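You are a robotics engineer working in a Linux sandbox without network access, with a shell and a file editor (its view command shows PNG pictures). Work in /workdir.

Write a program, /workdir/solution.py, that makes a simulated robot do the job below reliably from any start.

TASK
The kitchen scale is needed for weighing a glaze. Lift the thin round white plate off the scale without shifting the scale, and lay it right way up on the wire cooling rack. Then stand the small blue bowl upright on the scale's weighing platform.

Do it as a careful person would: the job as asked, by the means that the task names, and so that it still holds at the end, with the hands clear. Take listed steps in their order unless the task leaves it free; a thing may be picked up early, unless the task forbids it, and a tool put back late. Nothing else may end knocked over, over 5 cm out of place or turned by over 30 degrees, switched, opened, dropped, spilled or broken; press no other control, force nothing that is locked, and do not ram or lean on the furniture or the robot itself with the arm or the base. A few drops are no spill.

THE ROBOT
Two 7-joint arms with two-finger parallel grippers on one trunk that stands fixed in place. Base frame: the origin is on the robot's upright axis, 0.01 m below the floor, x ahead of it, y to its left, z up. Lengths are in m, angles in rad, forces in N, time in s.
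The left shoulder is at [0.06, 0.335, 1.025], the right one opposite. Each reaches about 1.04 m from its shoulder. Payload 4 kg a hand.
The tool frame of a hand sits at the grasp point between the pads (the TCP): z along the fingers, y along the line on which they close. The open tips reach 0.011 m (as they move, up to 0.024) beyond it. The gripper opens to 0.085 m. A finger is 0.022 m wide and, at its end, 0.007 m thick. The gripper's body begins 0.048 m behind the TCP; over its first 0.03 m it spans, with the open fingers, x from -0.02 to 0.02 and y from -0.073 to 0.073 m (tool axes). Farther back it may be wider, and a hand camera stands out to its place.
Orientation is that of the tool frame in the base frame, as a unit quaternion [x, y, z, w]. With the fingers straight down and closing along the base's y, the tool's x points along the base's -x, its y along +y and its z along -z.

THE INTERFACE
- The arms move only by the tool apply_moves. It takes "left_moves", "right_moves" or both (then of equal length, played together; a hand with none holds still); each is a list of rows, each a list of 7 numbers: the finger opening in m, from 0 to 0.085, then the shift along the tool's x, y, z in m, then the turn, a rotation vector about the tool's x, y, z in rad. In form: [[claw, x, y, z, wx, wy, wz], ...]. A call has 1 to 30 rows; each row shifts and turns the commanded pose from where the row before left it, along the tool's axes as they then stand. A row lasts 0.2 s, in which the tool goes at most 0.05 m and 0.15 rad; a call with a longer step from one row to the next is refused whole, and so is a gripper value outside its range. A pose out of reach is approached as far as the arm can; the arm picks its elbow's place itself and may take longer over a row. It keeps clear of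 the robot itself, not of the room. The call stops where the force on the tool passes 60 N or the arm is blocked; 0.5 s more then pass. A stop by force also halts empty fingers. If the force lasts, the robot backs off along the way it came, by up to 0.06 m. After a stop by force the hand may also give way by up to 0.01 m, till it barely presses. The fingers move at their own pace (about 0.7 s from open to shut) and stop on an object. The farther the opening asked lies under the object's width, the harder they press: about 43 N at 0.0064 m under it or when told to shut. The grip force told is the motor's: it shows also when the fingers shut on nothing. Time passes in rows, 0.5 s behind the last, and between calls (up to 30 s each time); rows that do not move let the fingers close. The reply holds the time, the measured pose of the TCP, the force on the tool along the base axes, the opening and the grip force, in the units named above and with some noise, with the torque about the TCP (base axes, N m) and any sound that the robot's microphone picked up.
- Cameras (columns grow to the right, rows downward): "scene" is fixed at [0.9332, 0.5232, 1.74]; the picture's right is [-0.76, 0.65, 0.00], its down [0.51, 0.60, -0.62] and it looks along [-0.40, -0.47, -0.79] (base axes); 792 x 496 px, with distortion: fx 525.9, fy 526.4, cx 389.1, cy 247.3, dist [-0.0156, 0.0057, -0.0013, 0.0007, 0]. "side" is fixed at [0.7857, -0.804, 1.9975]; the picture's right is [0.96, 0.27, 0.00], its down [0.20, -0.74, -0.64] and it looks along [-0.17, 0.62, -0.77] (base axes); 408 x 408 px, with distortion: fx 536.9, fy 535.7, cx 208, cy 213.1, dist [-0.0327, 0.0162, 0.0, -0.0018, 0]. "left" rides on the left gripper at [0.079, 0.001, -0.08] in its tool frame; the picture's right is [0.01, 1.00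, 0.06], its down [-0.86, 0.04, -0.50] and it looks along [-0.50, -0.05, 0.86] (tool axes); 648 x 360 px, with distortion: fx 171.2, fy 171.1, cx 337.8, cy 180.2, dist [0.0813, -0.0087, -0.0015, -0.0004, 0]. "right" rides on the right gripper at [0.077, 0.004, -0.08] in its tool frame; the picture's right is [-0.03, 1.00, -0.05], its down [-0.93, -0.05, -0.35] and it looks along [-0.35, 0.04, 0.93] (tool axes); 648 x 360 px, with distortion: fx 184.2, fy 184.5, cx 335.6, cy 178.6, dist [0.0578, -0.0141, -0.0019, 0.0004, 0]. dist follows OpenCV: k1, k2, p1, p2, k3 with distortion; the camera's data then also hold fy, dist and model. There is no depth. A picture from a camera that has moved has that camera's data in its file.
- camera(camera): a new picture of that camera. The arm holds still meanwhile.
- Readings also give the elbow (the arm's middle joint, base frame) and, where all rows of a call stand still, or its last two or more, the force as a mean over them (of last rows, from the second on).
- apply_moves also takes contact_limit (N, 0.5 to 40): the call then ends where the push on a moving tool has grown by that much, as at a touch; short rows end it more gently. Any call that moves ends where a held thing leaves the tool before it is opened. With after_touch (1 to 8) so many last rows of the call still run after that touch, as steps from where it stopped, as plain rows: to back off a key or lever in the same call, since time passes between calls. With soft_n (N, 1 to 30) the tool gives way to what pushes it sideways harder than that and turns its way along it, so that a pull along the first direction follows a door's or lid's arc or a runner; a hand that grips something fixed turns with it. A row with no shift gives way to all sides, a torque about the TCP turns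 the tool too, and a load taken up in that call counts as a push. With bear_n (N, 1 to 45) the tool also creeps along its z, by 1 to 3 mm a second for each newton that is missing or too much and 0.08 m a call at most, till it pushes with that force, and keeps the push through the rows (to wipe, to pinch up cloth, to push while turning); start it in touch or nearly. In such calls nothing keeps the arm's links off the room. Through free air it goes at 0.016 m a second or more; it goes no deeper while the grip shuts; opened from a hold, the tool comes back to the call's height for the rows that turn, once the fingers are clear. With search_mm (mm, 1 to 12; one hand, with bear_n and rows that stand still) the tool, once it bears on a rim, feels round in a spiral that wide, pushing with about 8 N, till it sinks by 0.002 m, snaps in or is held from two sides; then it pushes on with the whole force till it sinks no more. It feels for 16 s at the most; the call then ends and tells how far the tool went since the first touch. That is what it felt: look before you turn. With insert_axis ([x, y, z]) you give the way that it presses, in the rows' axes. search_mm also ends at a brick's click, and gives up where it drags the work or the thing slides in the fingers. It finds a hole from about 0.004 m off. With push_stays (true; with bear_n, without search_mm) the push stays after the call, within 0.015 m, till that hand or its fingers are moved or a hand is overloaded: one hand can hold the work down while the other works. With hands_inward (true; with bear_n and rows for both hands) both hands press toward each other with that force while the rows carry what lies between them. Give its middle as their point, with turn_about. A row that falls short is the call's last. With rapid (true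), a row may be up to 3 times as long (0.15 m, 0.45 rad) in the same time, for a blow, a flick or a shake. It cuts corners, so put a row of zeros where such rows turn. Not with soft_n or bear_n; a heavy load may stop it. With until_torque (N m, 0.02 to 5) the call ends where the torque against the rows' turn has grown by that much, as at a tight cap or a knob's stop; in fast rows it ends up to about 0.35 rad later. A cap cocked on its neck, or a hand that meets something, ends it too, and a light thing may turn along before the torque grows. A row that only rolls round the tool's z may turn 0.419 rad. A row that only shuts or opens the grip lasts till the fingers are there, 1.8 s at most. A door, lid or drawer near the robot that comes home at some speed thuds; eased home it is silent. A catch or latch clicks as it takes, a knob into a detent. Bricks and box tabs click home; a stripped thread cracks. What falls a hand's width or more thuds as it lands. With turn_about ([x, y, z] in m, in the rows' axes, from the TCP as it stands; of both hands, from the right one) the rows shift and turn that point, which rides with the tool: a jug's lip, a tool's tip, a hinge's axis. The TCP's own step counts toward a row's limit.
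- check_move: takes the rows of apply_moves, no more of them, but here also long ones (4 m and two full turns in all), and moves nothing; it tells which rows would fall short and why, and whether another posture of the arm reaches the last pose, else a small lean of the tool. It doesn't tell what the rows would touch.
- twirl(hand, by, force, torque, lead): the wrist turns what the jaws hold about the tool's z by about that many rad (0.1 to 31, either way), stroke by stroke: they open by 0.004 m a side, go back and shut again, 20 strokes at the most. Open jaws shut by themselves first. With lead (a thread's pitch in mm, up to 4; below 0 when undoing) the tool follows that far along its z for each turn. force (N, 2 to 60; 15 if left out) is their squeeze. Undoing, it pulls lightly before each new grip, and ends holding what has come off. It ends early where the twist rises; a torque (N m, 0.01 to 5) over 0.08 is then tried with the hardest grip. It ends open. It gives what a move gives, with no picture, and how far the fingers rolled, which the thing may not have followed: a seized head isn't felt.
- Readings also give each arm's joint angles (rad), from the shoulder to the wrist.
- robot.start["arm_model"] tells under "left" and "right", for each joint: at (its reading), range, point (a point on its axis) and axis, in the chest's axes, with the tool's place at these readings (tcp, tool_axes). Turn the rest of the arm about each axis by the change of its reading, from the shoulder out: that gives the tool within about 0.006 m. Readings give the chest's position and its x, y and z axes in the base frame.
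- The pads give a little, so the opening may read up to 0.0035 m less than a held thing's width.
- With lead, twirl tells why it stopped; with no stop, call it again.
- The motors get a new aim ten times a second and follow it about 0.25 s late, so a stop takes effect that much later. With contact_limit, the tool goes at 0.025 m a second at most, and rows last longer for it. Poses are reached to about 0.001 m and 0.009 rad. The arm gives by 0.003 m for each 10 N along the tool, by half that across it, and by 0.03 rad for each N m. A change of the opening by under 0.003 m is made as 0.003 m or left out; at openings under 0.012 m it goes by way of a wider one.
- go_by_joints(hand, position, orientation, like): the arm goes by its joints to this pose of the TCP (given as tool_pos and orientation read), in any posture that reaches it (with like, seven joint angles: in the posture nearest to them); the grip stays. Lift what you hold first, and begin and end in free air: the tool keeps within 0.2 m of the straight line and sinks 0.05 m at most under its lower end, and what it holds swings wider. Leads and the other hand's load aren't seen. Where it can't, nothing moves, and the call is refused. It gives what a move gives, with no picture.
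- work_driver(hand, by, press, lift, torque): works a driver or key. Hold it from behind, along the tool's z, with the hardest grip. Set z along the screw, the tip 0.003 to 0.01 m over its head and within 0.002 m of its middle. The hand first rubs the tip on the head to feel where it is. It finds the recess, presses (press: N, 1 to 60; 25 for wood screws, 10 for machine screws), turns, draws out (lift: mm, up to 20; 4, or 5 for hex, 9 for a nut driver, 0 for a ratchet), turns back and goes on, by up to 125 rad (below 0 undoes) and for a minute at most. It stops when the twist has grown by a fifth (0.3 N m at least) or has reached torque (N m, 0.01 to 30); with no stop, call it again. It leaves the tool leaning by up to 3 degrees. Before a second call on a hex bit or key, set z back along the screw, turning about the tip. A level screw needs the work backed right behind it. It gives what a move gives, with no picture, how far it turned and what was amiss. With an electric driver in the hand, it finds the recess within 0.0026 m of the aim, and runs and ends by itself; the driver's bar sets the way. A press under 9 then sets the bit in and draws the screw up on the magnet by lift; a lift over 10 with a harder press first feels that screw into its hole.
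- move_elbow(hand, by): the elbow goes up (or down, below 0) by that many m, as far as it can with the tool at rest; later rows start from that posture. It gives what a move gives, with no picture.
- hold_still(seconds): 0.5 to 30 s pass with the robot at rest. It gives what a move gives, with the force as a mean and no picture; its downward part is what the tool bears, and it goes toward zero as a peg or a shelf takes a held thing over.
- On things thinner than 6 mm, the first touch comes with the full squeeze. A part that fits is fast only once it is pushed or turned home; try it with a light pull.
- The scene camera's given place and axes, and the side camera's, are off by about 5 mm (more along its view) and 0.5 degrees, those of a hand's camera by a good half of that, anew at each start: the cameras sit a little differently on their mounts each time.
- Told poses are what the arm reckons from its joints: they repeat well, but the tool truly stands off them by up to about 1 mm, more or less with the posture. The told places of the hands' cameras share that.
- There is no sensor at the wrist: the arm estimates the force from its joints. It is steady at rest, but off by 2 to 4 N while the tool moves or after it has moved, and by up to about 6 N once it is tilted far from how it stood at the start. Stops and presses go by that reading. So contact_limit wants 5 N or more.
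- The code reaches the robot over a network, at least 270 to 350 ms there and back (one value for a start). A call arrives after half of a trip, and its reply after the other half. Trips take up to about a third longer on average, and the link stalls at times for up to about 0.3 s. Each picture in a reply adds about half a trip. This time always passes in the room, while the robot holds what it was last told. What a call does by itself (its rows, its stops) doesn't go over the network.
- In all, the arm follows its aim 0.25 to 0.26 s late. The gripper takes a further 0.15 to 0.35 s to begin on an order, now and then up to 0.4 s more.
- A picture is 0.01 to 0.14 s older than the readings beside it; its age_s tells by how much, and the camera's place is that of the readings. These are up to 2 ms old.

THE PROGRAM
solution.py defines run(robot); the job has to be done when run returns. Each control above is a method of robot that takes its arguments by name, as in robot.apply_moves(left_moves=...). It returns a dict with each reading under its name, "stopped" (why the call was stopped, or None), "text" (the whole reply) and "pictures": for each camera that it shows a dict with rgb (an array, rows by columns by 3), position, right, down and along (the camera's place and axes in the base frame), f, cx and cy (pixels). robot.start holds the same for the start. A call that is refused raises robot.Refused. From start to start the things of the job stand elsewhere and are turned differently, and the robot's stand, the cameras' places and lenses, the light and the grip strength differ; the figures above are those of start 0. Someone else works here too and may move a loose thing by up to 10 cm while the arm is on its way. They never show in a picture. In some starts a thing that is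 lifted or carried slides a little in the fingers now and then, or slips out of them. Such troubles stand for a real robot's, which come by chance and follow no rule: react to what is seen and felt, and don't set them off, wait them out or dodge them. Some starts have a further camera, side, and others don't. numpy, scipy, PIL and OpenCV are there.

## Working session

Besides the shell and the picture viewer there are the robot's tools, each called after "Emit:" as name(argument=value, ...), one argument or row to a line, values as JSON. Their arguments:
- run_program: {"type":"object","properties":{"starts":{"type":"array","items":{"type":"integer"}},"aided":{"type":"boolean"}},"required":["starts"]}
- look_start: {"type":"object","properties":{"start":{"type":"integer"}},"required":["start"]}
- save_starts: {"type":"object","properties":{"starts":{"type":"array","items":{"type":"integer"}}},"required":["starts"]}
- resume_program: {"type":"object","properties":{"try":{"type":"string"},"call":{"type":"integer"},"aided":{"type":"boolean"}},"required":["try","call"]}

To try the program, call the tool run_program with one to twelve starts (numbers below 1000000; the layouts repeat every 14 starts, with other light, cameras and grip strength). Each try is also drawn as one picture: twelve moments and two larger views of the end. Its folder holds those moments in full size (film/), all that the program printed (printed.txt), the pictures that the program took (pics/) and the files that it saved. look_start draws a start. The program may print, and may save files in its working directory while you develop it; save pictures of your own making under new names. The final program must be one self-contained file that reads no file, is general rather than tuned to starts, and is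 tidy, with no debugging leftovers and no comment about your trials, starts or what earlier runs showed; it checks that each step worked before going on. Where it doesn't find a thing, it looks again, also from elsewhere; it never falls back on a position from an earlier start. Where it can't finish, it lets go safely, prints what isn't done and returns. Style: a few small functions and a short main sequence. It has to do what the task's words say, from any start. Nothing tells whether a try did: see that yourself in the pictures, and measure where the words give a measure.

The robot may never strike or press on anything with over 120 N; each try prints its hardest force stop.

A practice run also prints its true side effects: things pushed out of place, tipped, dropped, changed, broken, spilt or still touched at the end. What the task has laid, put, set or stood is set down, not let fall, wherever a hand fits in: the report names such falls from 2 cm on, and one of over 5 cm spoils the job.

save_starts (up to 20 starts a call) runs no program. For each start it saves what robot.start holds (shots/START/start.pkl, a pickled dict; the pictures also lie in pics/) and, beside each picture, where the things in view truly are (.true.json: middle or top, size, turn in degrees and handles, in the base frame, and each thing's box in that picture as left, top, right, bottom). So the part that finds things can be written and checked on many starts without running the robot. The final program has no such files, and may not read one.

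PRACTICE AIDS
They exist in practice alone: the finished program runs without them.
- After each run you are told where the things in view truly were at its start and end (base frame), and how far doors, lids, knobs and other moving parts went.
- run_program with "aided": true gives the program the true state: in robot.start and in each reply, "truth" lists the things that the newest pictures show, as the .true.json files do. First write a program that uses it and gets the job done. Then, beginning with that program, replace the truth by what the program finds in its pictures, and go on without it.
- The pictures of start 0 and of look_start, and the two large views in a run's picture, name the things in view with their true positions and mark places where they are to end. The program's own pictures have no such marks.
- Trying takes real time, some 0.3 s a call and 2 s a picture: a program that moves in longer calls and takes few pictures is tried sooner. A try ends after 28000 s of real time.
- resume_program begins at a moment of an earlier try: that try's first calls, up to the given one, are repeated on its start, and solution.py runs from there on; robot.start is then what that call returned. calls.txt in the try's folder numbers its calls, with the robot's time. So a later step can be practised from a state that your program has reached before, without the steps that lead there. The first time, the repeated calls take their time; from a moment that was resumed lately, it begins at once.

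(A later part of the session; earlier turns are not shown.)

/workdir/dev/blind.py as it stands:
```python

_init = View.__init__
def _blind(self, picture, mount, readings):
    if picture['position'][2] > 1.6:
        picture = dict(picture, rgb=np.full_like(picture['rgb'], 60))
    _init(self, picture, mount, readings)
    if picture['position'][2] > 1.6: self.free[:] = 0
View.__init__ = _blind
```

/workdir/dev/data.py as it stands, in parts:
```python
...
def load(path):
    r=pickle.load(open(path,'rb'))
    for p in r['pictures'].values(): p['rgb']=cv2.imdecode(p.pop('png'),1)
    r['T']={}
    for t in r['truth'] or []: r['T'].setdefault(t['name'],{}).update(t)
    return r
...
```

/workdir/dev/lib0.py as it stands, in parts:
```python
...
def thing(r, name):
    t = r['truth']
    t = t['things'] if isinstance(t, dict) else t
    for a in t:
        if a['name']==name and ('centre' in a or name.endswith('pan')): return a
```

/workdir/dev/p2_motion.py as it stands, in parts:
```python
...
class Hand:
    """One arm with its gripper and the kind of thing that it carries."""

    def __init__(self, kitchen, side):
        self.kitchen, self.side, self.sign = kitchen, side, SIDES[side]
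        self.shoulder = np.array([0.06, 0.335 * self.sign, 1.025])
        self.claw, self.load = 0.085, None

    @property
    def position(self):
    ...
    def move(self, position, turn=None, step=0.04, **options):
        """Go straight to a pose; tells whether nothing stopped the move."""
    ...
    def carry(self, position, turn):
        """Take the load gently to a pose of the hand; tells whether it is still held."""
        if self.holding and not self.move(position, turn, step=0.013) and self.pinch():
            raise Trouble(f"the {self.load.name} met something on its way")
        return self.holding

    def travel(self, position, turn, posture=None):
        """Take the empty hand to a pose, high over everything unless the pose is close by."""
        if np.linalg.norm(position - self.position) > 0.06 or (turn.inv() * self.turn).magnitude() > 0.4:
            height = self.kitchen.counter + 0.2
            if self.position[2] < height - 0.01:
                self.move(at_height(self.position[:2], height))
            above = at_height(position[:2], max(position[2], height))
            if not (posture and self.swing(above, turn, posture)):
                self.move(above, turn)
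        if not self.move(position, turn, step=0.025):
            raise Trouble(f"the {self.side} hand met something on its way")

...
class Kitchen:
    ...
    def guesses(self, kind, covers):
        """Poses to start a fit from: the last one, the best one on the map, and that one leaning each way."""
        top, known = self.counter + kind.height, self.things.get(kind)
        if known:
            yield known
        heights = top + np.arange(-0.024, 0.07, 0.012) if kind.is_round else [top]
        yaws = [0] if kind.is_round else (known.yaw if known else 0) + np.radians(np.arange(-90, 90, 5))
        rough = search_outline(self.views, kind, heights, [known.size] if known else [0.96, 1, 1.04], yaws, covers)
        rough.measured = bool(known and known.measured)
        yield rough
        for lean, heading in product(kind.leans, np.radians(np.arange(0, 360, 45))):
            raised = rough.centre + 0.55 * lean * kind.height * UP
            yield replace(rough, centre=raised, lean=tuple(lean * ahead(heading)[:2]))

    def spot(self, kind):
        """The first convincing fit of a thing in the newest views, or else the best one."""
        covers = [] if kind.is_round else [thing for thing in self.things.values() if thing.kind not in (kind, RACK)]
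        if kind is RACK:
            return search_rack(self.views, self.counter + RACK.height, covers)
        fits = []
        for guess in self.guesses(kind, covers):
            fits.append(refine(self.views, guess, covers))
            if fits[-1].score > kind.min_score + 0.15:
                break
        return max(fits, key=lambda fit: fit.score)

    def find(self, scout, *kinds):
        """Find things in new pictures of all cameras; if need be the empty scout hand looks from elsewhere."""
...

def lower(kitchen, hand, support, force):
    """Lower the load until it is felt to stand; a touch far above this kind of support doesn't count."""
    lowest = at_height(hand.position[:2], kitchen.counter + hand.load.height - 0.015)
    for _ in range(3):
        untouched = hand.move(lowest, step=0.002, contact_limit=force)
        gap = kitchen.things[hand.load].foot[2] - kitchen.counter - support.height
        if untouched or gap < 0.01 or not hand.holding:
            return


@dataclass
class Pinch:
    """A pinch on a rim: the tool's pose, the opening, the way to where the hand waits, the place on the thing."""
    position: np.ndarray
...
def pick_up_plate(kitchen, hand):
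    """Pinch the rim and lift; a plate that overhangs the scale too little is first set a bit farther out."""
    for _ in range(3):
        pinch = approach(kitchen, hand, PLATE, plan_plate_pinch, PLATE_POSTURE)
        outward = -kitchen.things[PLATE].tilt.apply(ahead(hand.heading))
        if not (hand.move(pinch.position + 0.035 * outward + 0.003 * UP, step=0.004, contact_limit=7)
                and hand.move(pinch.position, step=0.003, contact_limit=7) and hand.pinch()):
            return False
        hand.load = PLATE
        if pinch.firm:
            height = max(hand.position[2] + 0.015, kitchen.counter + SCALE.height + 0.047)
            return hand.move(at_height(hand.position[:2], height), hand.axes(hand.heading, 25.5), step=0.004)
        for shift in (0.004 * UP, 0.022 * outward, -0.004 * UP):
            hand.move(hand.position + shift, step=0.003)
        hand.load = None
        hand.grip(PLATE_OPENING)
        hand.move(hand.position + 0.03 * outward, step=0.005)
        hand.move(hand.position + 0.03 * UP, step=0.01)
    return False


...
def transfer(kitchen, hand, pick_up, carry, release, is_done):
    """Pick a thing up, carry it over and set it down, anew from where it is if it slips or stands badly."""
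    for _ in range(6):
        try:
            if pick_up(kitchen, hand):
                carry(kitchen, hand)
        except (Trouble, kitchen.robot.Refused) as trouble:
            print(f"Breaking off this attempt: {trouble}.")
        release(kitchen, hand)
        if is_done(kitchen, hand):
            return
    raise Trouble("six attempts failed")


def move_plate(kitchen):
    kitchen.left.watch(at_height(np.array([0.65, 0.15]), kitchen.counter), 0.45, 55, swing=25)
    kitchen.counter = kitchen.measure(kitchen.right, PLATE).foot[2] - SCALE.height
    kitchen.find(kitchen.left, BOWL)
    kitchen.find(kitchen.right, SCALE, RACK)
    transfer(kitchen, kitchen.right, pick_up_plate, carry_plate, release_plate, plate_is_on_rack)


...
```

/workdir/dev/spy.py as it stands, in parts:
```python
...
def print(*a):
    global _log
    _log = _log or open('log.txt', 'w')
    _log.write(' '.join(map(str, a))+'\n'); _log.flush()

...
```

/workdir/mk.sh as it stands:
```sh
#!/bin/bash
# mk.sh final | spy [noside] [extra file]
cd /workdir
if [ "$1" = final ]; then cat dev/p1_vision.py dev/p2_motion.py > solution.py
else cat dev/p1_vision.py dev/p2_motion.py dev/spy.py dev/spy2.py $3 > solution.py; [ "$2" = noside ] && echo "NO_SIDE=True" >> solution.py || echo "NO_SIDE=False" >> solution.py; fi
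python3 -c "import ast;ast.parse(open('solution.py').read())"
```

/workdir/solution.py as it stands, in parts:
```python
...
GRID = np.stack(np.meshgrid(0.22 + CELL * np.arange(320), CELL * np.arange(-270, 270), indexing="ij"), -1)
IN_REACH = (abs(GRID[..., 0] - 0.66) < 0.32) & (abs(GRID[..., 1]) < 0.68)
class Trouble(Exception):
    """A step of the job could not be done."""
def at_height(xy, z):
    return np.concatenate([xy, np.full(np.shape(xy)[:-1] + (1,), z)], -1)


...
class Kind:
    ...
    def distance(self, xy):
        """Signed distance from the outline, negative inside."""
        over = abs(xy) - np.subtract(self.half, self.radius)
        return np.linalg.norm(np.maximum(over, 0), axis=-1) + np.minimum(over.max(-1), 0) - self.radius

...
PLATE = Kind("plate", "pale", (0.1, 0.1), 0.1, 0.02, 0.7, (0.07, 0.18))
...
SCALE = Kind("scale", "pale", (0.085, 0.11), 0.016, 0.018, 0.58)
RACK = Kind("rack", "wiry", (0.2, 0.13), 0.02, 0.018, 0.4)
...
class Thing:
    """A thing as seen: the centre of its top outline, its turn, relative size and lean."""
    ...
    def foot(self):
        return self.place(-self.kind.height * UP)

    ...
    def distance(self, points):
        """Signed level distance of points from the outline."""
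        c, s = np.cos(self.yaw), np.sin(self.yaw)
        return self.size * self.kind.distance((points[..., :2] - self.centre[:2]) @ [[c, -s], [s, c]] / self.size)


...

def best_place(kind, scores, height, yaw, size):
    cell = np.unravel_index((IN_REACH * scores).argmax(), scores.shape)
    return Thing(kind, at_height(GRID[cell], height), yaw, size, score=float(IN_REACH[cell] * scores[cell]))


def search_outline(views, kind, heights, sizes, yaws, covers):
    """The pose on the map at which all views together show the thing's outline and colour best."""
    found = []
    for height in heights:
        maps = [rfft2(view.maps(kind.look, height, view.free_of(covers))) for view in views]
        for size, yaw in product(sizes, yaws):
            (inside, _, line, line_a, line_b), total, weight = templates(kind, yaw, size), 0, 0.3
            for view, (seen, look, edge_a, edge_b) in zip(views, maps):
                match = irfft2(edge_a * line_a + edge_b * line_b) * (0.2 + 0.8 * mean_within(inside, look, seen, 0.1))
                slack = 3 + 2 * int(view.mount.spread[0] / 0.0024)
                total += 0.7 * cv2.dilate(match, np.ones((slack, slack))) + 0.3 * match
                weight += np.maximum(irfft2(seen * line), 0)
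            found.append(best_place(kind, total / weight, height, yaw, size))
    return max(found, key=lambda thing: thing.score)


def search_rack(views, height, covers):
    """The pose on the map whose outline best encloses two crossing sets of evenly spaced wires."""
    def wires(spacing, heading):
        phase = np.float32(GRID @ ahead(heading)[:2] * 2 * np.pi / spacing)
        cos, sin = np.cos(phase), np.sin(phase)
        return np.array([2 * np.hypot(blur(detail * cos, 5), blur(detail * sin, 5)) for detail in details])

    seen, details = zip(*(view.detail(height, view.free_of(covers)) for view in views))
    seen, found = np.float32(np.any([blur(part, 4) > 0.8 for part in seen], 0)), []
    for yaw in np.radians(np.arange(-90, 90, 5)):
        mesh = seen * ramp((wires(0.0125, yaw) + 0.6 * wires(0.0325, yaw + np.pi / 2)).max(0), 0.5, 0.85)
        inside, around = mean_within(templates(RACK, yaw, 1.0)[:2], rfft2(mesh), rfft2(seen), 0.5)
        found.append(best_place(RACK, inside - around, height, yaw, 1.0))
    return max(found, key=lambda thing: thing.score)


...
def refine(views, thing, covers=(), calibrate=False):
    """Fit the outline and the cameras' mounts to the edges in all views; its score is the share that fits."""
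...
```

```bash
cd /workdir && python3 dev/sumlog.py 017 | cut -c1-200; sed 's/ q=\[[^]]*\]//' runs/017_start71/log.txt | cut -c1-170 | head -100
```

```text
017_start68 t 195.6 | plate 0.93/3 bowl 0.83/3 scale 0.86/4 rack 0.60/16 |  [0.05] [] Done: th
017_start69 t 268.0 | plate 0.83/12 bowl 0.86/7 scale 0.56/5 rack 0.16/142 |  [0.04] [] Done: th
017_start70 t 217.5 | plate 0.83/3 bowl 0.79/5 scale 0.85/3 rack 0.36/18 |  [0.05] [] Done: th
017_start71 t 233.3 | plate 0.95/3 bowl 1.00/4 scale 0.80/484 rack 0.31/9 | pick_upP! plate_is_on_rack! pick_upP! plate_is_on_rack! pick_upP! plate_is_on_rack! pick_upP! plate_is_on_rack! pick_upP! pl
      true kitchen scale [0.725, 0.043, 0.9, -169.0, 0] [0.891, 0.909]
      true kitchen scale [0.728, 0.044, 0.9, -170.0, 0] [0.891, 0.909]
      true kitchen scale [0.73, 0.044, 0.9, -170.0, 0] [0.891, 0.909]
#1 l t=2.6 p=[0.4947, 0.2952, 1.2033] F=[-1.3, -0.3, -1.0] w=0.0851 
#2 l t=3.7 p=[0.494, 0.2937, 1.2028] F=[-1.0, 0.0, -0.6] w=0.0851 
   SEE@5 plate score 0.95 size 0.972 err [-5.2  1.8  7.3] tilt 0.7/0
#6 r t=10.5 p=[0.6669, -0.0384, 1.1276] F=[-0.2, -0.9, -0.3] w=0.0851 
#7 r t=11.7 p=[0.6654, -0.0376, 1.1274] F=[0.8, -1.3, 0.1] w=0.0851 
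#9 r t=18.0 p=[0.6197, -0.0419, 1.1063] F=[0.0, 0.4, -1.6] w=0.0851 
#10 r t=19.1 p=[0.6196, -0.0417, 1.1066] F=[0.4, 0.8, -1.7] w=0.0851 
#12 r t=23.8 p=[0.5992, -0.0721, 1.1006] F=[1.4, 0.2, -0.8] w=0.0851 
#13 r t=25.1 p=[0.5993, -0.0731, 1.0744] F=[1.4, -0.5, -1.2] w=0.0851 
   MEASURED@15 plate score 0.98 size 0.996 err [0.5 1.3 1.9] tilt 0.3/0
   SEE@18 bowl score 1.00 size 1.002 err [-0.4 -3.9 -1. ] tilt 1.9/0
   SEE@21 scale score 0.80 size 0.989 err [ 242.6 -484.3    2. ] yaw -18
   SEE@21 rack score 0.31 size 1.000 err [-2.   6.   1.9] yaw 0
   SEE@24 rack score 0.31 size 1.000 err [-2.   6.   1.9] yaw 0
#25 r t=42.5 p=[0.5987, -0.0731, 1.0928] F=[1.7, -0.4, -0.9] w=0.0851 
#26 r t=44.9 p=[0.4482, -0.2554, 1.1528] F=[0.9, -1.7, 0.1] w=0.0851 
#27 r t=46.0 p=[0.4481, -0.255, 1.1527] F=[1.5, -2.1, -0.2] w=0.0851 
   SEE@30 rack score 0.73 size 1.000 err [-2.   6.   1.9] yaw 0
#31 r t=51.8 p=[0.6006, -0.0731, 1.0953] F=[0.6, -0.6, 0.0] w=0.0851 
#32 r t=53.0 p=[0.5988, -0.0734, 1.0743] F=[0.8, 0.0, -1.7] w=0.0851 
>> pick_up_plate
   PINCH heading -0 dip 27 firm True room 0.0107
#33 r t=54.6 p=[0.599, -0.0734, 1.0925] F=[0.9, -1.0, -0.8] w=0.0203 
#34 r t=62.5 p=[0.589, 0.0268, 1.093] F=[1.7, -1.2, -0.9] w=0.0203 
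#35 r t=64.6 p=[0.5895, 0.0272, 0.9635] F=[2.6, -0.8, 0.5] w=0.0203 
   SEE@38 plate score 0.96 size 0.996 err [ 0.3 -0.2  0.8] tilt 0.2/0
#39 r t=69.2 p=[0.5977, 0.0247, 0.9328] F=[0.9, -2.3, 0.1] w=0.0203 
#40 r t=72.5 p=[0.6244, 0.0253, 0.9316] F=[1.6, -1.1, 0.8] w=0.0199 stopped in row 12 (right hand): TOUCH
      true side plate [0.728, 0.025, 0.919, -169.0, 0] [0.909, 0.929]
      true kitchen scale [0.725, 0.043, 0.9, -169.0, 0] [0.891, 0.909]
<< pick_up_plate False
>> release_plate
#41 r t=76.0 p=[0.5748, 0.025, 0.931] F=[1.8, -2.0, 0.6] w=0.0203 
#42 r t=77.7 p=[0.5753, 0.025, 1.031] F=[2.0, -1.4, -0.6] w=0.0203 
<< release_plate None
>> plate_is_on_rack
#43 r t=79.5 p=[0.5748, 0.0246, 1.0928] F=[2.3, -1.5, -0.8] w=0.0851 
#44 r t=82.2 p=[0.612, -0.056, 1.1719] F=[0.1, -0.6, 1.0] w=0.0851 
#45 r t=83.3 p=[0.6103, -0.0567, 1.1731] F=[0.1, -1.5, 0.3] w=0.0851 
   SEE@48 plate score 0.95 size 0.996 err [0.5 1.2 1.2] tilt 0.3/0
   SEE@48 rack score 0.71 size 1.000 err [1.  9.  1.9] yaw 0
<< plate_is_on_rack False
>> pick_up_plate
   PINCH heading -0 dip 27 firm True room 0.0098
#49 r t=92.4 p=[0.5912, 0.027, 1.093] F=[1.4, -1.5, 0.4] w=0.0851 
#50 r t=94.6 p=[0.5917, 0.0264, 0.9625] F=[1.7, -1.2, -1.0] w=0.0196 
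   SEE@53 plate score 0.95 size 0.996 err [3.1 0.4 0. ] tilt 0.4/0
#54 r t=99.6 p=[0.6019, 0.027, 0.9325] F=[2.1, -0.2, 1.0] w=0.0196 
#55 r t=102.6 p=[0.625, 0.0256, 0.9317] F=[1.9, -1.0, 1.6] w=0.0196 stopped in row 11 (right hand): TOUCH
<< pick_up_plate False
>> release_plate
#56 r t=106.1 p=[0.5752, 0.0258, 0.931] F=[1.2, -2.8, -0.7] w=0.0196 
#57 r t=107.5 p=[0.5755, 0.026, 1.0315] F=[2.2, -1.9, 0.6] w=0.0196 
<< release_plate None
>> plate_is_on_rack
#58 r t=109.4 p=[0.5757, 0.0253, 1.0928] F=[1.9, -2.2, -0.7] w=0.0851 
#59 r t=111.7 p=[0.6156, -0.0547, 1.1714] F=[-0.2, -0.9, -0.3] w=0.0851 
#60 r t=112.9 p=[0.6156, -0.0564, 1.1714] F=[0.5, -0.9, -0.6] w=0.0851 
   SEE@63 plate score 0.95 size 0.996 err [0.3 1.5 1.5] tilt 0.3/0
   SEE@63 rack score 0.70 size 1.000 err [1.  9.  1.9] yaw 0
<< plate_is_on_rack False
>> pick_up_plate
   PINCH heading -0 dip 27 firm True room 0.0103
#64 r t=122.8 p=[0.5912, 0.0268, 1.0934] F=[2.2, -1.5, -0.4] w=0.0851 
#65 r t=125.0 p=[0.5902, 0.0272, 0.9628] F=[1.9, -2.3, -1.0] w=0.0203 
   SEE@68 plate score 0.95 size 0.996 err [2.2 0.7 0.5] tilt 0.4/0
#69 r t=129.7 p=[0.6003, 0.0258, 0.9321] F=[0.9, -1.7, -0.3] w=0.0203 
#70 r t=133.2 p=[0.6327, 0.0265, 0.9327] F=[-0.2, -2.3, 1.3] w=0.0203 stopped in row 12 (right hand): TOUCH
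<< pick_up_plate False
>> release_plate
#71 r t=136.6 p=[0.583, 0.0265, 0.9312] F=[2.3, -1.5, -0.7] w=0.0203 
#72 r t=138.2 p=[0.5833, 0.0273, 1.0314] F=[2.8, -1.1, 1.3] w=0.0203 
<< release_plate None
>> plate_is_on_rack
#73 r t=140.0 p=[0.5832, 0.027, 1.0926] F=[1.7, -2.2, -0.5] w=0.0851 
#74 r t=142.6 p=[0.6148, -0.0554, 1.1724] F=[0.1, 0.1, -0.8] w=0.0851 
#75 r t=143.8 p=[0.6155, -0.0561, 1.1709] F=[0.4, -1.3, -0.7] w=0.0851 
   SEE@78 plate score 0.95 size 0.996 err [-0.1  0.5  1.5] tilt 0.4/0
   SEE@78 rack score 0.70 size 1.000 err [1.  9.  1.9] yaw 0
<< plate_is_on_rack False
>> pick_up_plate
   PINCH heading -0 dip 27 firm True room 0.0104
#79 r t=152.6 p=[0.5917, 0.0272, 1.0929] F=[1.8, -0.9, 0.0] w=0.0851 
#80 r t=154.7 p=[0.592, 0.0267, 0.9632] F=[1.7, -0.9, -0.2] w=0.0203 
   SEE@83 plate score 0.95 size 0.996 err [ 0.5 -0.6  0.8] tilt 0.3/0
#84 r t=159.5 p=[0.6006, 0.0266, 0.933] F=[1.3, -1.5, 0.4] w=0.0203 
#85 r t=162.7 p=[0.6267, 0.0263, 0.9312] F=[3.0, -1.1, -1.0] w=0.0203 stopped in row 12 (right hand): TOUCH
      true side plate [0.731, 0.026, 0.919, -170.0, 0] [0.909, 0.929]
      true kitchen scale [0.728, 0.044, 0.9, -170.0, 0] [0.891, 0.909]
<< pick_up_plate False
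>> release_plate
#86 r t=166.2 p=[0.5777, 0.0266, 0.932] F=[0.7, -3.1, -1.3] w=0.0203 
#87 r t=167.7 p=[0.5772, 0.0265, 1.0319] F=[2.7, -1.6, -1.3] w=0.0203 
<< release_plate None
>> plate_is_on_rack
#88 r t=169.5 p=[0.5773, 0.0271, 1.0928] F=[2.5, -0.1, -0.8] w=0.0851 
#89 r t=172.0 p=[0.6136, -0.056, 1.172] F=[0.8, -0.9, -1.0] w=0.0851 
#90 r t=173.1 p=[0.6141, -0.0559, 1.1716] F=[-0.5, -1.6, -0.9] w=0.0851 
   SEE@93 plate score 0.97 size 0.996 err [-0.3  0.7  1. ] tilt 0.3/0
   SEE@93 rack score 0.69 size 1.000 err [1.  9.  1.9] yaw 0
```

```bash
cd /workdir && python3 - <<'E'
def rep(a,b):
    global s
    assert s.count(a)==1,(a,s.count(a))
    s=s.replace(a,b)
s=open('dev/p1_vision.py').read()
rep('''def best_place(kind, scores, height, yaw, size):
    cell = np.unravel_index((IN_REACH * scores).argmax(), scores.shape)
    return Thing(kind, at_height(GRID[cell], height), yaw, size, score=float(IN_REACH[cell] * scores[cell]))
''','''def best_place(kind, scores, height, yaw, size):
    cell = np.unravel_index(scores.argmax(), scores.shape)
    return Thing(kind, at_height(GRID[cell], height), yaw, size, score=float(scores[cell]))
''')
rep('''def search_outline(views, kind, heights, sizes, yaws, covers):
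    """The pose on the map at which all views together show the thing's outline and colour best."""''',
'''def search_outline(views, kind, region, heights, sizes, yaws, covers):
    """The pose in a region of the map at which all views together show the thing's outline and colour best."""''')
rep('best_place(kind, total / weight,','best_place(kind, region * total / weight,')
rep('best_place(RACK, inside - around,','best_place(RACK, IN_REACH * (inside - around),')
open('dev/p1_vision.py','w').write(s)
s=open('dev/p2_motion.py').read()
rep('''        heights = top + np.arange(-0.024, 0.07, 0.012) if kind.is_round else [top]
        yaws = [0] if kind.is_round else (known.yaw if known else 0) + np.radians(np.arange(-90, 90, 5))
        rough = search_outline(self.views, kind, heights, [known.size] if known else [0.96, 1, 1.04], yaws, covers)
''','''        if kind is SCALE:
            region, heights = (known or self.things[PLATE]).distance(GRID) < 0.03, [top]
            yaws = (known.yaw if known else 0) + np.radians(np.arange(-90, 90, 5))
        else:
            region, heights, yaws = IN_REACH, top + np.arange(-0.024, 0.07, 0.012), [0]
        sizes = [known.size] if known else [0.96, 1, 1.04]
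        rough = search_outline(self.views, kind, region, heights, sizes, yaws, covers)
''')
rep('''    kitchen.find(kitchen.right, SCALE, RACK)
''','')
rep('''is first set a bit farther out."""
''','''is first set a bit farther out."""
    kitchen.find(hand, SCALE, RACK)
''')
open('dev/p2_motion.py','w').write(s)
E
./mk.sh spy noside dev/blind.py
```

```text
(no output)
```

Emit:
run_program(
  starts=[71,72,73,74,75,76],
  aided=true,
)

```text
start 71: the program ran to its end; ended at 301 s after 159 calls; force stops 0; side effects: none; picture: runs/018_start71/film.png
truly, at the start (base frame, m): side plate middle [0.726, 0.025, 0.919], turned -169.0 degrees; cooling rack top [0.675, -0.315, 0.909], turned -40.0 degrees; small bowl middle [0.61, 0.308, 0.928], turned 170.0 degrees; kitchen scale pan top [0.726, 0.025, 0.909], turned -169.0 degrees; kitchen scale tare button middle [0.652, 0.116, 0.91], slid to -0.0 (shut 0.0, open 0.002); kitchen scale middle [0.723, 0.043, 0.9], turned -169.0 degrees
truly, at the end (base frame, m): side plate middle [0.649, -0.299, 0.919], turned 165.0 degrees; cooling rack top [0.675, -0.315, 0.909], turned -40.0 degrees; small bowl middle [0.725, 0.022, 0.946], turned 147.0 degrees; kitchen scale pan top [0.726, 0.025, 0.909], turned -169.0 degrees; kitchen scale tare button middle [0.652, 0.116, 0.91], slid to -0.0 (shut 0.0, open 0.002); cooling rack middle [0.675, -0.315, 0.9], turned -40.0 degrees; kitchen scale middle [0.723, 0.043, 0.9], turned -169.0 degrees; whisk middle [0.864, 0.29, 0.918], turned -140.0 degrees
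truly, parts that move: kitchen scale tare button slides from 0 (shut) to 2 (open) mm: -0 at the start, -0 to -0 on the way, -0 at the end
Done: the plate lies on the rack and the bowl stands on the scale.

start 72: the program ran to its end; ended at 298 s after 122 calls; force stops 0; side effects: side plate tipped; side plate on the floor; side plate was dropped, not set down; side plate was let fall 87 cm into its place; picture: runs/018_start72/film.png
truly, at the start (base frame, m): side plate middle [0.68, 0.015, 0.93], turned -175.0 degrees; cooling rack top [0.739, -0.25, 0.921], turned -163.0 degrees; small bowl middle [0.636, 0.375, 0.939], turned 102.0 degrees; kitchen scale pan top [0.68, 0.015, 0.92], turned -175.0 degrees; kitchen scale tare button middle [0.615, 0.113, 0.921], slid to -0.0 (shut 0.0, open 0.002); kitchen scale middle [0.678, 0.033, 0.911], turned -175.0 degrees
truly, at the end (base frame, m): side plate middle [0.719, -0.94, 0.012], turned -25.0 degrees; cooling rack top [0.739, -0.25, 0.921], turned -163.0 degrees; small bowl middle [0.636, 0.375, 0.939], turned 102.0 degrees; kitchen scale pan top [0.68, 0.015, 0.92], turned -175.0 degrees; kitchen scale middle [0.678, 0.033, 0.911], turned -175.0 degrees; kitchen scale tare button middle [0.615, 0.113, 0.921], slid to -0.0 (shut 0.0, open 0.002); cooling rack middle [0.739, -0.25, 0.912], turned -163.0 degrees; whisk middle [0.761, 0.301, 0.929], turned -124.0 degrees
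truly, parts that move: kitchen scale tare button slides from 0 (shut) to 2 (open) mm: -0 at the start, -0 to -0 on the way, -0 at the end
Not done: lay the plate on the rack; stand the bowl on the scale (the plate is nowhere to be seen).

start 73: the program ran to its end; ended at 330 s after 180 calls; force stops 0; side effects: none; picture: runs/018_start73/film.png
truly, at the start (base frame, m): side plate middle [0.763, 0.055, 0.938], turned 171.0 degrees; cooling rack top [0.755, -0.289, 0.928], turned 154.0 degrees; small bowl middle [0.583, 0.303, 0.946], turned 169.0 degrees; kitchen scale pan top [0.763, 0.055, 0.928], turned 171.0 degrees; cooling rack middle [0.755, -0.29, 0.919], turned 154.0 degrees; kitchen scale tare button middle [0.725, 0.166, 0.929], slid to -0.0 (shut 0.0, open 0.002)
truly, at the end (base frame, m): side plate middle [0.752, -0.293, 0.938], turned 145.0 degrees; cooling rack top [0.755, -0.29, 0.928], turned 154.0 degrees; small bowl middle [0.766, 0.054, 0.964], turned 159.0 degrees; kitchen scale pan top [0.763, 0.055, 0.928], turned 171.0 degrees; kitchen scale tare button middle [0.725, 0.166, 0.929], slid to -0.0 (shut 0.0, open 0.002); cooling rack middle [0.755, -0.29, 0.919], turned 154.0 degrees; kitchen scale middle [0.766, 0.072, 0.919], turned 171.0 degrees
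truly, parts that move: kitchen scale tare button slides from 0 (shut) to 2 (open) mm: -0 at the start, -0 to -0 on the way, -0 at the end
Done: the plate lies on the rack and the bowl stands on the scale.

start 74: the program ran to its end; ended at 243 s after 134 calls; force stops 0; side effects: none; picture: runs/018_start74/film.png
truly, at the start (base frame, m): side plate middle [0.684, 0.082, 0.923], turned -170.0 degrees; cooling rack top [0.732, -0.216, 0.914], turned -2.0 degrees; small bowl middle [0.531, 0.475, 0.932], turned 16.0 degrees; kitchen scale pan top [0.684, 0.082, 0.913], turned -170.0 degrees; kitchen scale tare button middle [0.611, 0.174, 0.914], slid to -0.0 (shut 0.0, open 0.002); cooling rack middle [0.732, -0.216, 0.905], turned -2.0 degrees; kitchen scale middle [0.681, 0.1, 0.904], turned -170.0 degrees
truly, at the end (base frame, m): side plate middle [0.706, -0.214, 0.923], turned 168.0 degrees; cooling rack top [0.732, -0.216, 0.913], turned -2.0 degrees; small bowl middle [0.685, 0.081, 0.95], turned -21.0 degrees; kitchen scale pan top [0.684, 0.082, 0.913], turned -170.0 degrees; kitchen scale tare button middle [0.611, 0.174, 0.914], slid to -0.0 (shut 0.0, open 0.002); cooling rack middle [0.732, -0.216, 0.904], turned -2.0 degrees; kitchen scale middle [0.681, 0.1, 0.904], turned -170.0 degrees; whisk middle [0.756, 0.419, 0.922], turned -68.0 degrees
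truly, parts that move: kitchen scale tare button slides from 0 (shut) to 2 (open) mm: -0 at the start, -0 to -0 on the way, -0 at the end
Done: the plate lies on the rack and the bowl stands on the scale.

start 75: the program ran to its end; ended at 319 s after 163 calls; force stops 0; side effects: none; picture: runs/018_start75/film.png
truly, at the start (base frame, m): side plate middle [0.649, -0.013, 0.933], turned -177.0 degrees; cooling rack top [0.635, -0.333, 0.923], turned -15.0 degrees; small bowl middle [0.511, 0.435, 0.941], turned -129.0 degrees; kitchen scale pan top [0.649, -0.013, 0.923], turned -177.0 degrees; kitchen scale tare button middle [0.588, 0.088, 0.924], slid to -0.0 (shut 0.0, open 0.002); kitchen scale middle [0.648, 0.005, 0.914], turned -177.0 degrees; whisk middle [0.748, 0.268, 0.931], turned -143.0 degrees; cooling rack middle [0.635, -0.333, 0.914], turned -15.0 degrees
truly, at the end (base frame, m): side plate middle [0.607, -0.325, 0.933], turned 152.0 degrees; cooling rack top [0.634, -0.334, 0.923], turned -15.0 degrees; small bowl middle [0.647, -0.012, 0.959], turned -165.0 degrees; kitchen scale pan top [0.649, -0.013, 0.923], turned -177.0 degrees; kitchen scale tare button middle [0.588, 0.088, 0.924], slid to -0.0 (shut 0.0, open 0.002); cooling rack middle [0.634, -0.334, 0.914], turned -15.0 degrees; kitchen scale middle [0.648, 0.005, 0.914], turned -177.0 degrees; whisk middle [0.748, 0.268, 0.931], turned -143.0 degrees; measuring jug middle [0.89, 0.222, 0.977], turned -148.0 degrees
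truly, parts that move: kitchen scale tare button slides from 0 (shut) to 2 (open) mm: -0 at the start, -0 to -0 on the way, -0 at the end
Done: the plate lies on the rack and the bowl stands on the scale.

start 76: the program ran to its end; ended at 198 s after 114 calls; force stops 0; side effects: none; picture: runs/018_start76/film.png
truly, at the start (base frame, m): side plate middle [0.632, 0.067, 0.923], turned -160.0 degrees; cooling rack top [0.722, -0.246, 0.914], turned -7.0 degrees; small bowl middle [0.456, 0.459, 0.932], turned 103.0 degrees; kitchen scale pan top [0.632, 0.067, 0.913], turned -160.0 degrees; kitchen scale tare button middle [0.545, 0.145, 0.914], slid to -0.0 (shut 0.0, open 0.002); kitchen scale middle [0.626, 0.084, 0.904], turned -160.0 degrees; whisk middle [0.721, 0.37, 0.922], turned -82.0 degrees
truly, at the end (base frame, m): side plate middle [0.726, -0.234, 0.923], turned 178.0 degrees; cooling rack top [0.722, -0.246, 0.913], turned -7.0 degrees; small bowl middle [0.634, 0.066, 0.95], turned 57.0 degrees; kitchen scale pan top [0.632, 0.067, 0.913], turned -160.0 degrees; kitchen scale tare button middle [0.545, 0.145, 0.914], slid to -0.0 (shut 0.0, open 0.002); kitchen scale middle [0.626, 0.084, 0.904], turned -160.0 degrees; cooling rack middle [0.722, -0.246, 0.904], turned -7.0 degrees; whisk middle [0.721, 0.37, 0.922], turned -82.0 degrees; measuring jug middle [0.86, 0.344, 0.968], turned -61.0 degrees
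truly, parts that move: kitchen scale tare button slides from 0 (shut) to 2 (open) mm: -0 at the start, -0 to -0 on the way, -0 at the end
Done: the plate lies on the rack and the bowl stands on the scale.
```

```bash
cd /workdir && python3 dev/sumlog.py 018 | cut -c1-200
```

```text
018_start71 t 299.1 | plate 0.85/9 bowl 0.74/4 scale 0.88/4 rack 0.03/465 |  [0.05] [] Done: th
018_start72 t 295.9 | plate 0.32/960 bowl 0.95/7 scale 0.89/3 rack 0.37/33 |  [] [] Not done: lay the plate on the rack; stand the bowl on the scale (the plate is nowhere to be seen).
         TEXT ['heard: thud, thud']
018_start73 t 328.0 | plate 0.82/16 bowl 0.82/8 scale 0.26/28 rack 0.23/106 | plate_is_on_rack! [0.05] [] Done: th
018_start74 t 241.2 | plate 0.88/7 bowl 0.60/52 scale 0.88/2 rack 0.36/50 |  [0.05] [] Done: th
018_start75 t 317.2 | plate 0.61/3 bowl 0.71/9 scale 0.90/3 rack 0.14/57 |  [0.03] [] Done: th
018_start76 t 196.0 | plate 0.89/1 bowl 0.89/4 scale 0.87/3 rack 0.57/7 |  [0.05] [] Done: th
```

```bash
cd /workdir && sed 's/ q=\[[^]]*\]//' runs/018_start72/log.txt | cut -c1-170 | sed -n '/<< pick_up_plate/,/thud/p'; echo ======; sed 's/ q=\[[^]]*\]//' runs/018_start73/log.txt | cut -c1-170 | sed -n '/<< pick_up_plate/,/plate_is_on_rack False/p' | head -70 | grep -v '^#.* l '
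```

```text
<< pick_up_plate True
>> carry_plate
   SEE@47 plate score 0.88 size 0.991 err [-9.  -1.  -0.6] tilt 3.8/5
   SEE@47 rack score 0.52 size 1.000 err [-18.  -11.   -1.3] yaw 3
#48 r t=89.5 p=[0.641, -0.2285, 0.9667] F=[-0.6, 2.8, -2.9] w=0.0048 
      true side plate [0.728, -0.265, 0.954, 161.0, 4] [0.936, 0.972]
   SEE@51 plate score 0.79 size 0.991 err [ 0.9 -1.2 -0.3] tilt 4.0/4
   SEE@51 rack score 0.46 size 1.000 err [-30.    7.   -1.3] yaw -2
#52 r t=105.1 p=[0.6193, -0.2085, 0.9672] F=[0.7, 3.3, -3.0] w=0.0048 
      true side plate [0.707, -0.242, 0.955, 163.0, 4] [0.937, 0.973]
   SEE@55 plate score 0.89 size 0.991 err [  35.1  667.6 -124.1] tilt 3.5/4
   SEE@55 rack score 0.39 size 1.000 err [-30.   -2.   -1.3] yaw 3
   SEE@58 rack score 0.37 size 1.000 err [-30.   -2.   -1.3] yaw 3
#59 l t=122.8 p=[0.5518, -0.092, 1.1814] F=[2.4, -1.7, 2.4] w=0.0852 
#60 l t=124.6 p=[0.5498, -0.0928, 1.1795] F=[0.6, -0.7, 3.8] w=0.0852 
   SEE@63 rack score 0.42 size 1.000 err [-3.   1.  -1.3] yaw 3
#64 l t=131.2 p=[0.4935, 0.2935, 1.2031] F=[2.2, -1.2, 2.7] w=0.0852 
#65 l t=132.2 p=[0.4954, 0.2936, 1.2028] F=[1.5, -0.7, 2.5] w=0.0852 
#66 r t=139.1 p=[0.612, -0.5967, 0.966] F=[-0.5, 1.2, -2.7] w=0.0048 
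      true side plate [0.699, -0.631, 0.953, 163.0, 4] [0.935, 0.971]
#67 r t=144.6 p=[0.6056, -0.8829, 0.9645] F=[-0.5, 3.0, -2.1] w=0.0044 
      true side plate [0.692, -0.919, 0.952, 164.0, 4] [0.933, 0.971]
   SEE@70 plate score 0.44 size 0.991 err [ -9.7 917.  -65.9] tilt 6.7/4
   SEE@73 plate score 0.41 size 0.991 err [ -6.2 939.2 -51. ] tilt 9.8/4
#74 l t=168.0 p=[0.5743, -0.1001, 1.1044] F=[2.2, -1.0, 4.3] w=0.0852 
#75 l t=169.8 p=[0.5732, -0.1024, 1.1023] F=[1.7, -1.7, 4.1] w=0.0852 
   SEE@78 plate score 0.40 size 0.991 err [  8.4 944.8 -67.3] tilt 10.2/4
#79 l t=182.6 p=[0.6409, 0.0161, 1.1275] F=[1.0, -0.5, 2.6] w=0.0852 
#80 l t=183.6 p=[0.6409, 0.0153, 1.1267] F=[1.3, 0.0, 2.5] w=0.0852 
   SEE@83 plate score 0.34 size 0.991 err [-30.  937.9 -41.7] tilt 10.2/4
#84 l t=197.4 p=[0.5726, -0.0144, 1.1238] F=[1.4, -1.0, 4.7] w=0.0852 
#85 l t=198.4 p=[0.5734, -0.013, 1.1223] F=[2.2, -0.7, 3.5] w=0.0852 
   SEE@88 plate score 0.32 size 0.991 err [  1.9 933.  -42.7] tilt 16.0/4
Breaking off this attempt: the plate is nowhere to be seen.
>> release_plate
#89 r t=210.8 p=[0.6055, -0.8828, 0.9645] F=[0.2, 2.6, -2.1] w=0.0044 
#90 r t=213.2 p=[0.6053, -0.8823, 0.9582] F=[1.1, 3.6, -3.8] w=0.0044 
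      true side plate [0.689, -0.917, 0.934, 164.0, 12] [0.903, 0.965]
#91 r t=219.4 p=[0.6043, -0.8825, 0.9059] F=[0.0, 2.7, -2.9] w=0.0044 
      true side plate [0.688, -0.918, 0.882, 164.0, 12] [0.851, 0.912]
#92 r t=220.8 p=[0.6044, -0.8819, 0.9145] F=[-1.5, 3.0, -4.9] w=0.0044 
      true side plate [0.688, -0.917, 0.89, 164.0, 12] [0.859, 0.921]
#93 r t=222.4 p=[0.6051, -0.8827, 0.9149] F=[0.6, 2.1, 0.5] w=0.02 
   TEXT ['heard: thud, thud']
======
<< pick_up_plate True
>> carry_plate
   SEE@75 plate score 0.89 size 0.998 err [-15.5  -4.8   1.7] tilt 2.5/3
   SEE@75 rack score 0.32 size 1.000 err [26. 17. -1.] yaw 1
   SEE@78 rack score 0.33 size 1.000 err [20.  2. -1.] yaw 1
   SEE@83 rack score 0.68 size 1.000 err [ 2. -7. -1.] yaw 1
#86 r t=172.8 p=[0.6828, -0.2609, 0.975] F=[-1.2, 0.2, -2.1] w=0.0043 
      true side plate [0.774, -0.3, 0.962, 145.0, 2] [0.947, 0.977]
   SEE@89 plate score 0.82 size 0.998 err [-3.4 -1.1  1.4] tilt 2.4/2
   SEE@89 rack score 0.27 size 1.000 err [ 2. -4. -1.] yaw 1
   SEE@92 rack score 0.26 size 1.000 err [ 2. -4. -1.] yaw 1
      true side plate [0.774, -0.299, 0.962, 145.0, 3] [0.947, 0.977]
   SEE@97 rack score 0.46 size 1.000 err [-4. -4. -1.] yaw 1
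#100 r t=204.8 p=[0.6631, -0.2549, 0.9741] F=[0.7, 0.6, -1.4] w=0.0043 
      true side plate [0.754, -0.294, 0.961, 145.0, 3] [0.946, 0.976]
   SEE@103 plate score 0.91 size 0.998 err [-3.3 -1.7  1.8] tilt 2.6/3
   SEE@103 rack score 0.26 size 1.000 err [11. -7. -1.] yaw 1
   SEE@106 rack score 0.23 size 1.000 err [-106.   47.   -1.] yaw 1
   SEE@111 rack score 0.45 size 1.000 err [-7. -1. -1.] yaw 1
<< carry_plate None
>> release_plate
#114 r t=230.4 p=[0.6629, -0.2549, 0.9742] F=[-2.1, 0.9, -1.4] w=0.0043 
#115 r t=232.3 p=[0.6631, -0.2549, 0.9692] F=[-0.2, 0.5, 1.5] w=0.0041 
      true side plate [0.752, -0.293, 0.945, 145.0, 9] [0.918, 0.973]
#116 r t=236.1 p=[0.6624, -0.2545, 0.9488] F=[-1.3, -1.0, 4.1] w=0.0049 stopped in row 14 (right hand): TOUCH
      true side plate [0.753, -0.293, 0.938, 145.0, 0] [0.928, 0.948]
#117 r t=237.6 p=[0.663, -0.2549, 0.9571] F=[-0.8, -1.7, 0.5] w=0.0043 
      true side plate [0.753, -0.293, 0.941, 145.0, 4] [0.923, 0.958]
#118 r t=239.3 p=[0.6628, -0.255, 0.9568] F=[-0.2, -0.6, 2.7] w=0.02 
      true side plate [0.752, -0.293, 0.938, 145.0, 0] [0.928, 0.948]
#119 r t=242.8 p=[0.6181, -0.2335, 0.9567] F=[-0.5, 0.6, 1.9] w=0.02 
#120 r t=244.4 p=[0.6181, -0.2327, 1.0574] F=[0.8, -1.3, 0.9] w=0.02 
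<< release_plate None
>> plate_is_on_rack
#121 r t=246.2 p=[0.6176, -0.233, 1.1084] F=[0.5, -1.7, 1.8] w=0.0853 
#122 r t=248.3 p=[0.6117, -0.318, 1.1866] F=[-0.3, -0.3, 1.9] w=0.0853 
#123 r t=249.4 p=[0.612, -0.32, 1.1853] F=[-1.2, -0.5, 2.0] w=0.0853 
   SEE@126 plate score 0.95 size 0.998 err [-2.4 -1.9  0.4] tilt 0.6/0
   SEE@126 rack score 0.65 size 1.000 err [ 2. -1. -1.] yaw 1
<< plate_is_on_rack True
#127 r t=256.7 p=[0.6439, -0.112, 1.1884] F=[-0.4, -2.4, 0.5] w=0.0853 
#128 r t=257.7 p=[0.6438, -0.1127, 1.1875] F=[-2.2, -0.8, -0.4] w=0.0853 
   SEE@131 scale score 0.99 size 0.988 err [-4.1 -3.4 -0.9] yaw 0
   SEE@134 bowl score 0.97 size 0.961 err [-5.2 -7.9  7.5] tilt 1.3/0
   MEASURED@144 bowl score 0.94 size 0.976 err [-1.2 -0.9 -1. ] tilt 0.3/0
>> pick_up_bowl
      true small bowl [0.585, 0.246, 0.946, 171.0, 0] [0.91, 0.983]
      true small bowl [0.585, 0.244, 0.946, 171.0, 0] [0.91, 0.983]
   SEE@149 bowl score 0.93 size 0.976 err [-2.3 -1.4  0.8] tilt 0.4/0
```

View /workdir/runs/018_start72/film.png

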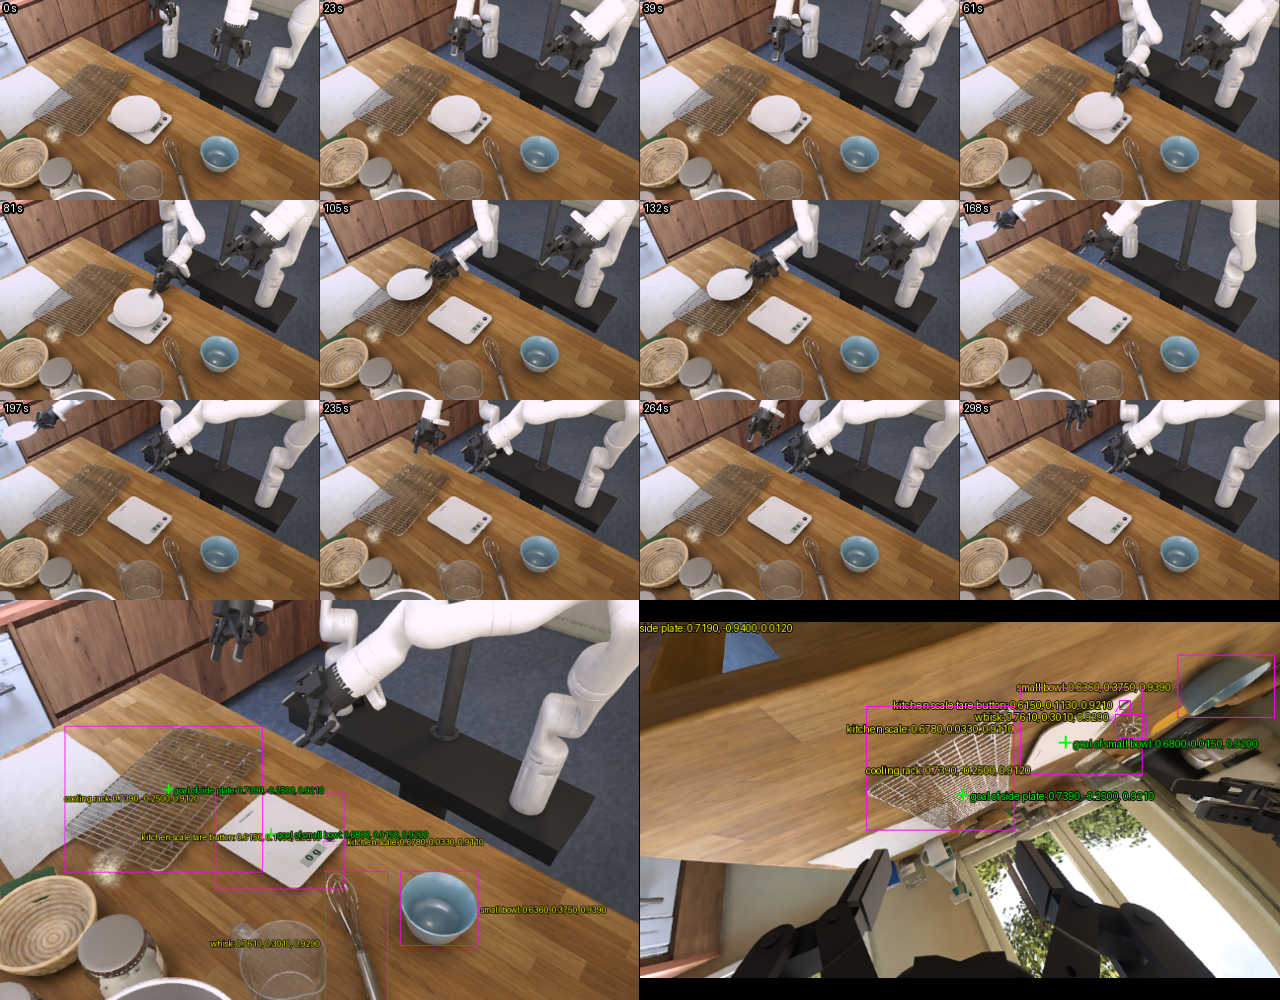

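```bash
cd /workdir && grep -c is_possible dev/p2_motion.py; python3 - <<'E'
def rep(a,b):
    global s
    assert s.count(a)==1,(a,s.count(a))
    s=s.replace(a,b)
s=open('dev/p2_motion.py').read()
rep('''    """One arm with its gripper and the kind of thing that it carries."""''','''    """One arm with its gripper, the kind of thing that it carries, and the pose at which it took that up."""''')
rep("self.claw, self.load = 0.085, None","self.claw, self.load, self.origin = 0.085, None, (self.position, self.turn)")
rep('''    def travel(self,''','''    def take_back(self):
        """Bring the load back over the place where it was picked up."""
        position, turn = self.origin
        for point in (at_height(self.position[:2], max(position[2], self.position[2])), position):
            if self.holding:
                self.move(point, turn, step=0.005, contact_limit=10)

    def travel(self,''')
rep('''    def spot(self, kind):''','''    def is_possible(self, thing):
        """Whether a thing can be there: on or just over the counter, with its rim at the hand that holds it."""
        holders = [hand for hand in (self.left, self.right) if hand.load is thing.kind and hand.holding]
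        return (-0.04 < thing.foot[2] - self.counter < 0.1
                and all(abs(thing.distance(hand.position)) < 0.035 for hand in holders))

    def spot(self, kind):''')
rep('''            fits.append(refine(self.views, guess, covers))
            if fits[-1].score > kind.min_score + 0.15:
''','''            fit = refine(self.views, guess, covers)
            fit.score *= self.is_possible(fit)
            fits.append(fit)
            if fit.score > kind.min_score + 0.15:
''')
i=s.index('def lower('); j=s.index('@dataclass\nclass Pinch')
s=s[:i]+'''def lower(kitchen, hand, support, force):
    """Lower the load until it is felt to stand at about the support's height; with nothing under it, take it back."""
    for _ in range(4):
        lowest = at_height(hand.position[:2], kitchen.counter + hand.load.height - 0.02)
        if not hand.holding:
            return
        if hand.move(lowest, step=0.002, contact_limit=force):
            hand.take_back()
        elif kitchen.things[hand.load].foot[2] < kitchen.counter + support.height + 0.01:
            return


'''+s[j:]
rep('''            if pick_up(kitchen, hand):
                carry(kitchen, hand)
''','''            lifted = pick_up(kitchen, hand)
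            hand.origin = hand.position, hand.turn
            if lifted:
                carry(kitchen, hand)
''')
rep('''            print(f"Breaking off this attempt: {trouble}.")
''','''            print(f"Breaking off this attempt: {trouble}.")
            hand.take_back()
''')
open('dev/p2_motion.py','w').write(s)
E
cat > dev/abort.py <<'E'

_carry, _seen = Hand.carry, {}
def _abort(self, position, turn):
    r = _carry(self, position, turn)
    _seen[self.load] = _seen.get(self.load, 0) + 1
    if _seen[self.load] == (1 if self.load is PLATE else 2): raise Trouble('injected break-off')
    return r
Hand.carry = _abort
E
./mk.sh spy noside dev/blind.py
```

```text
0
```

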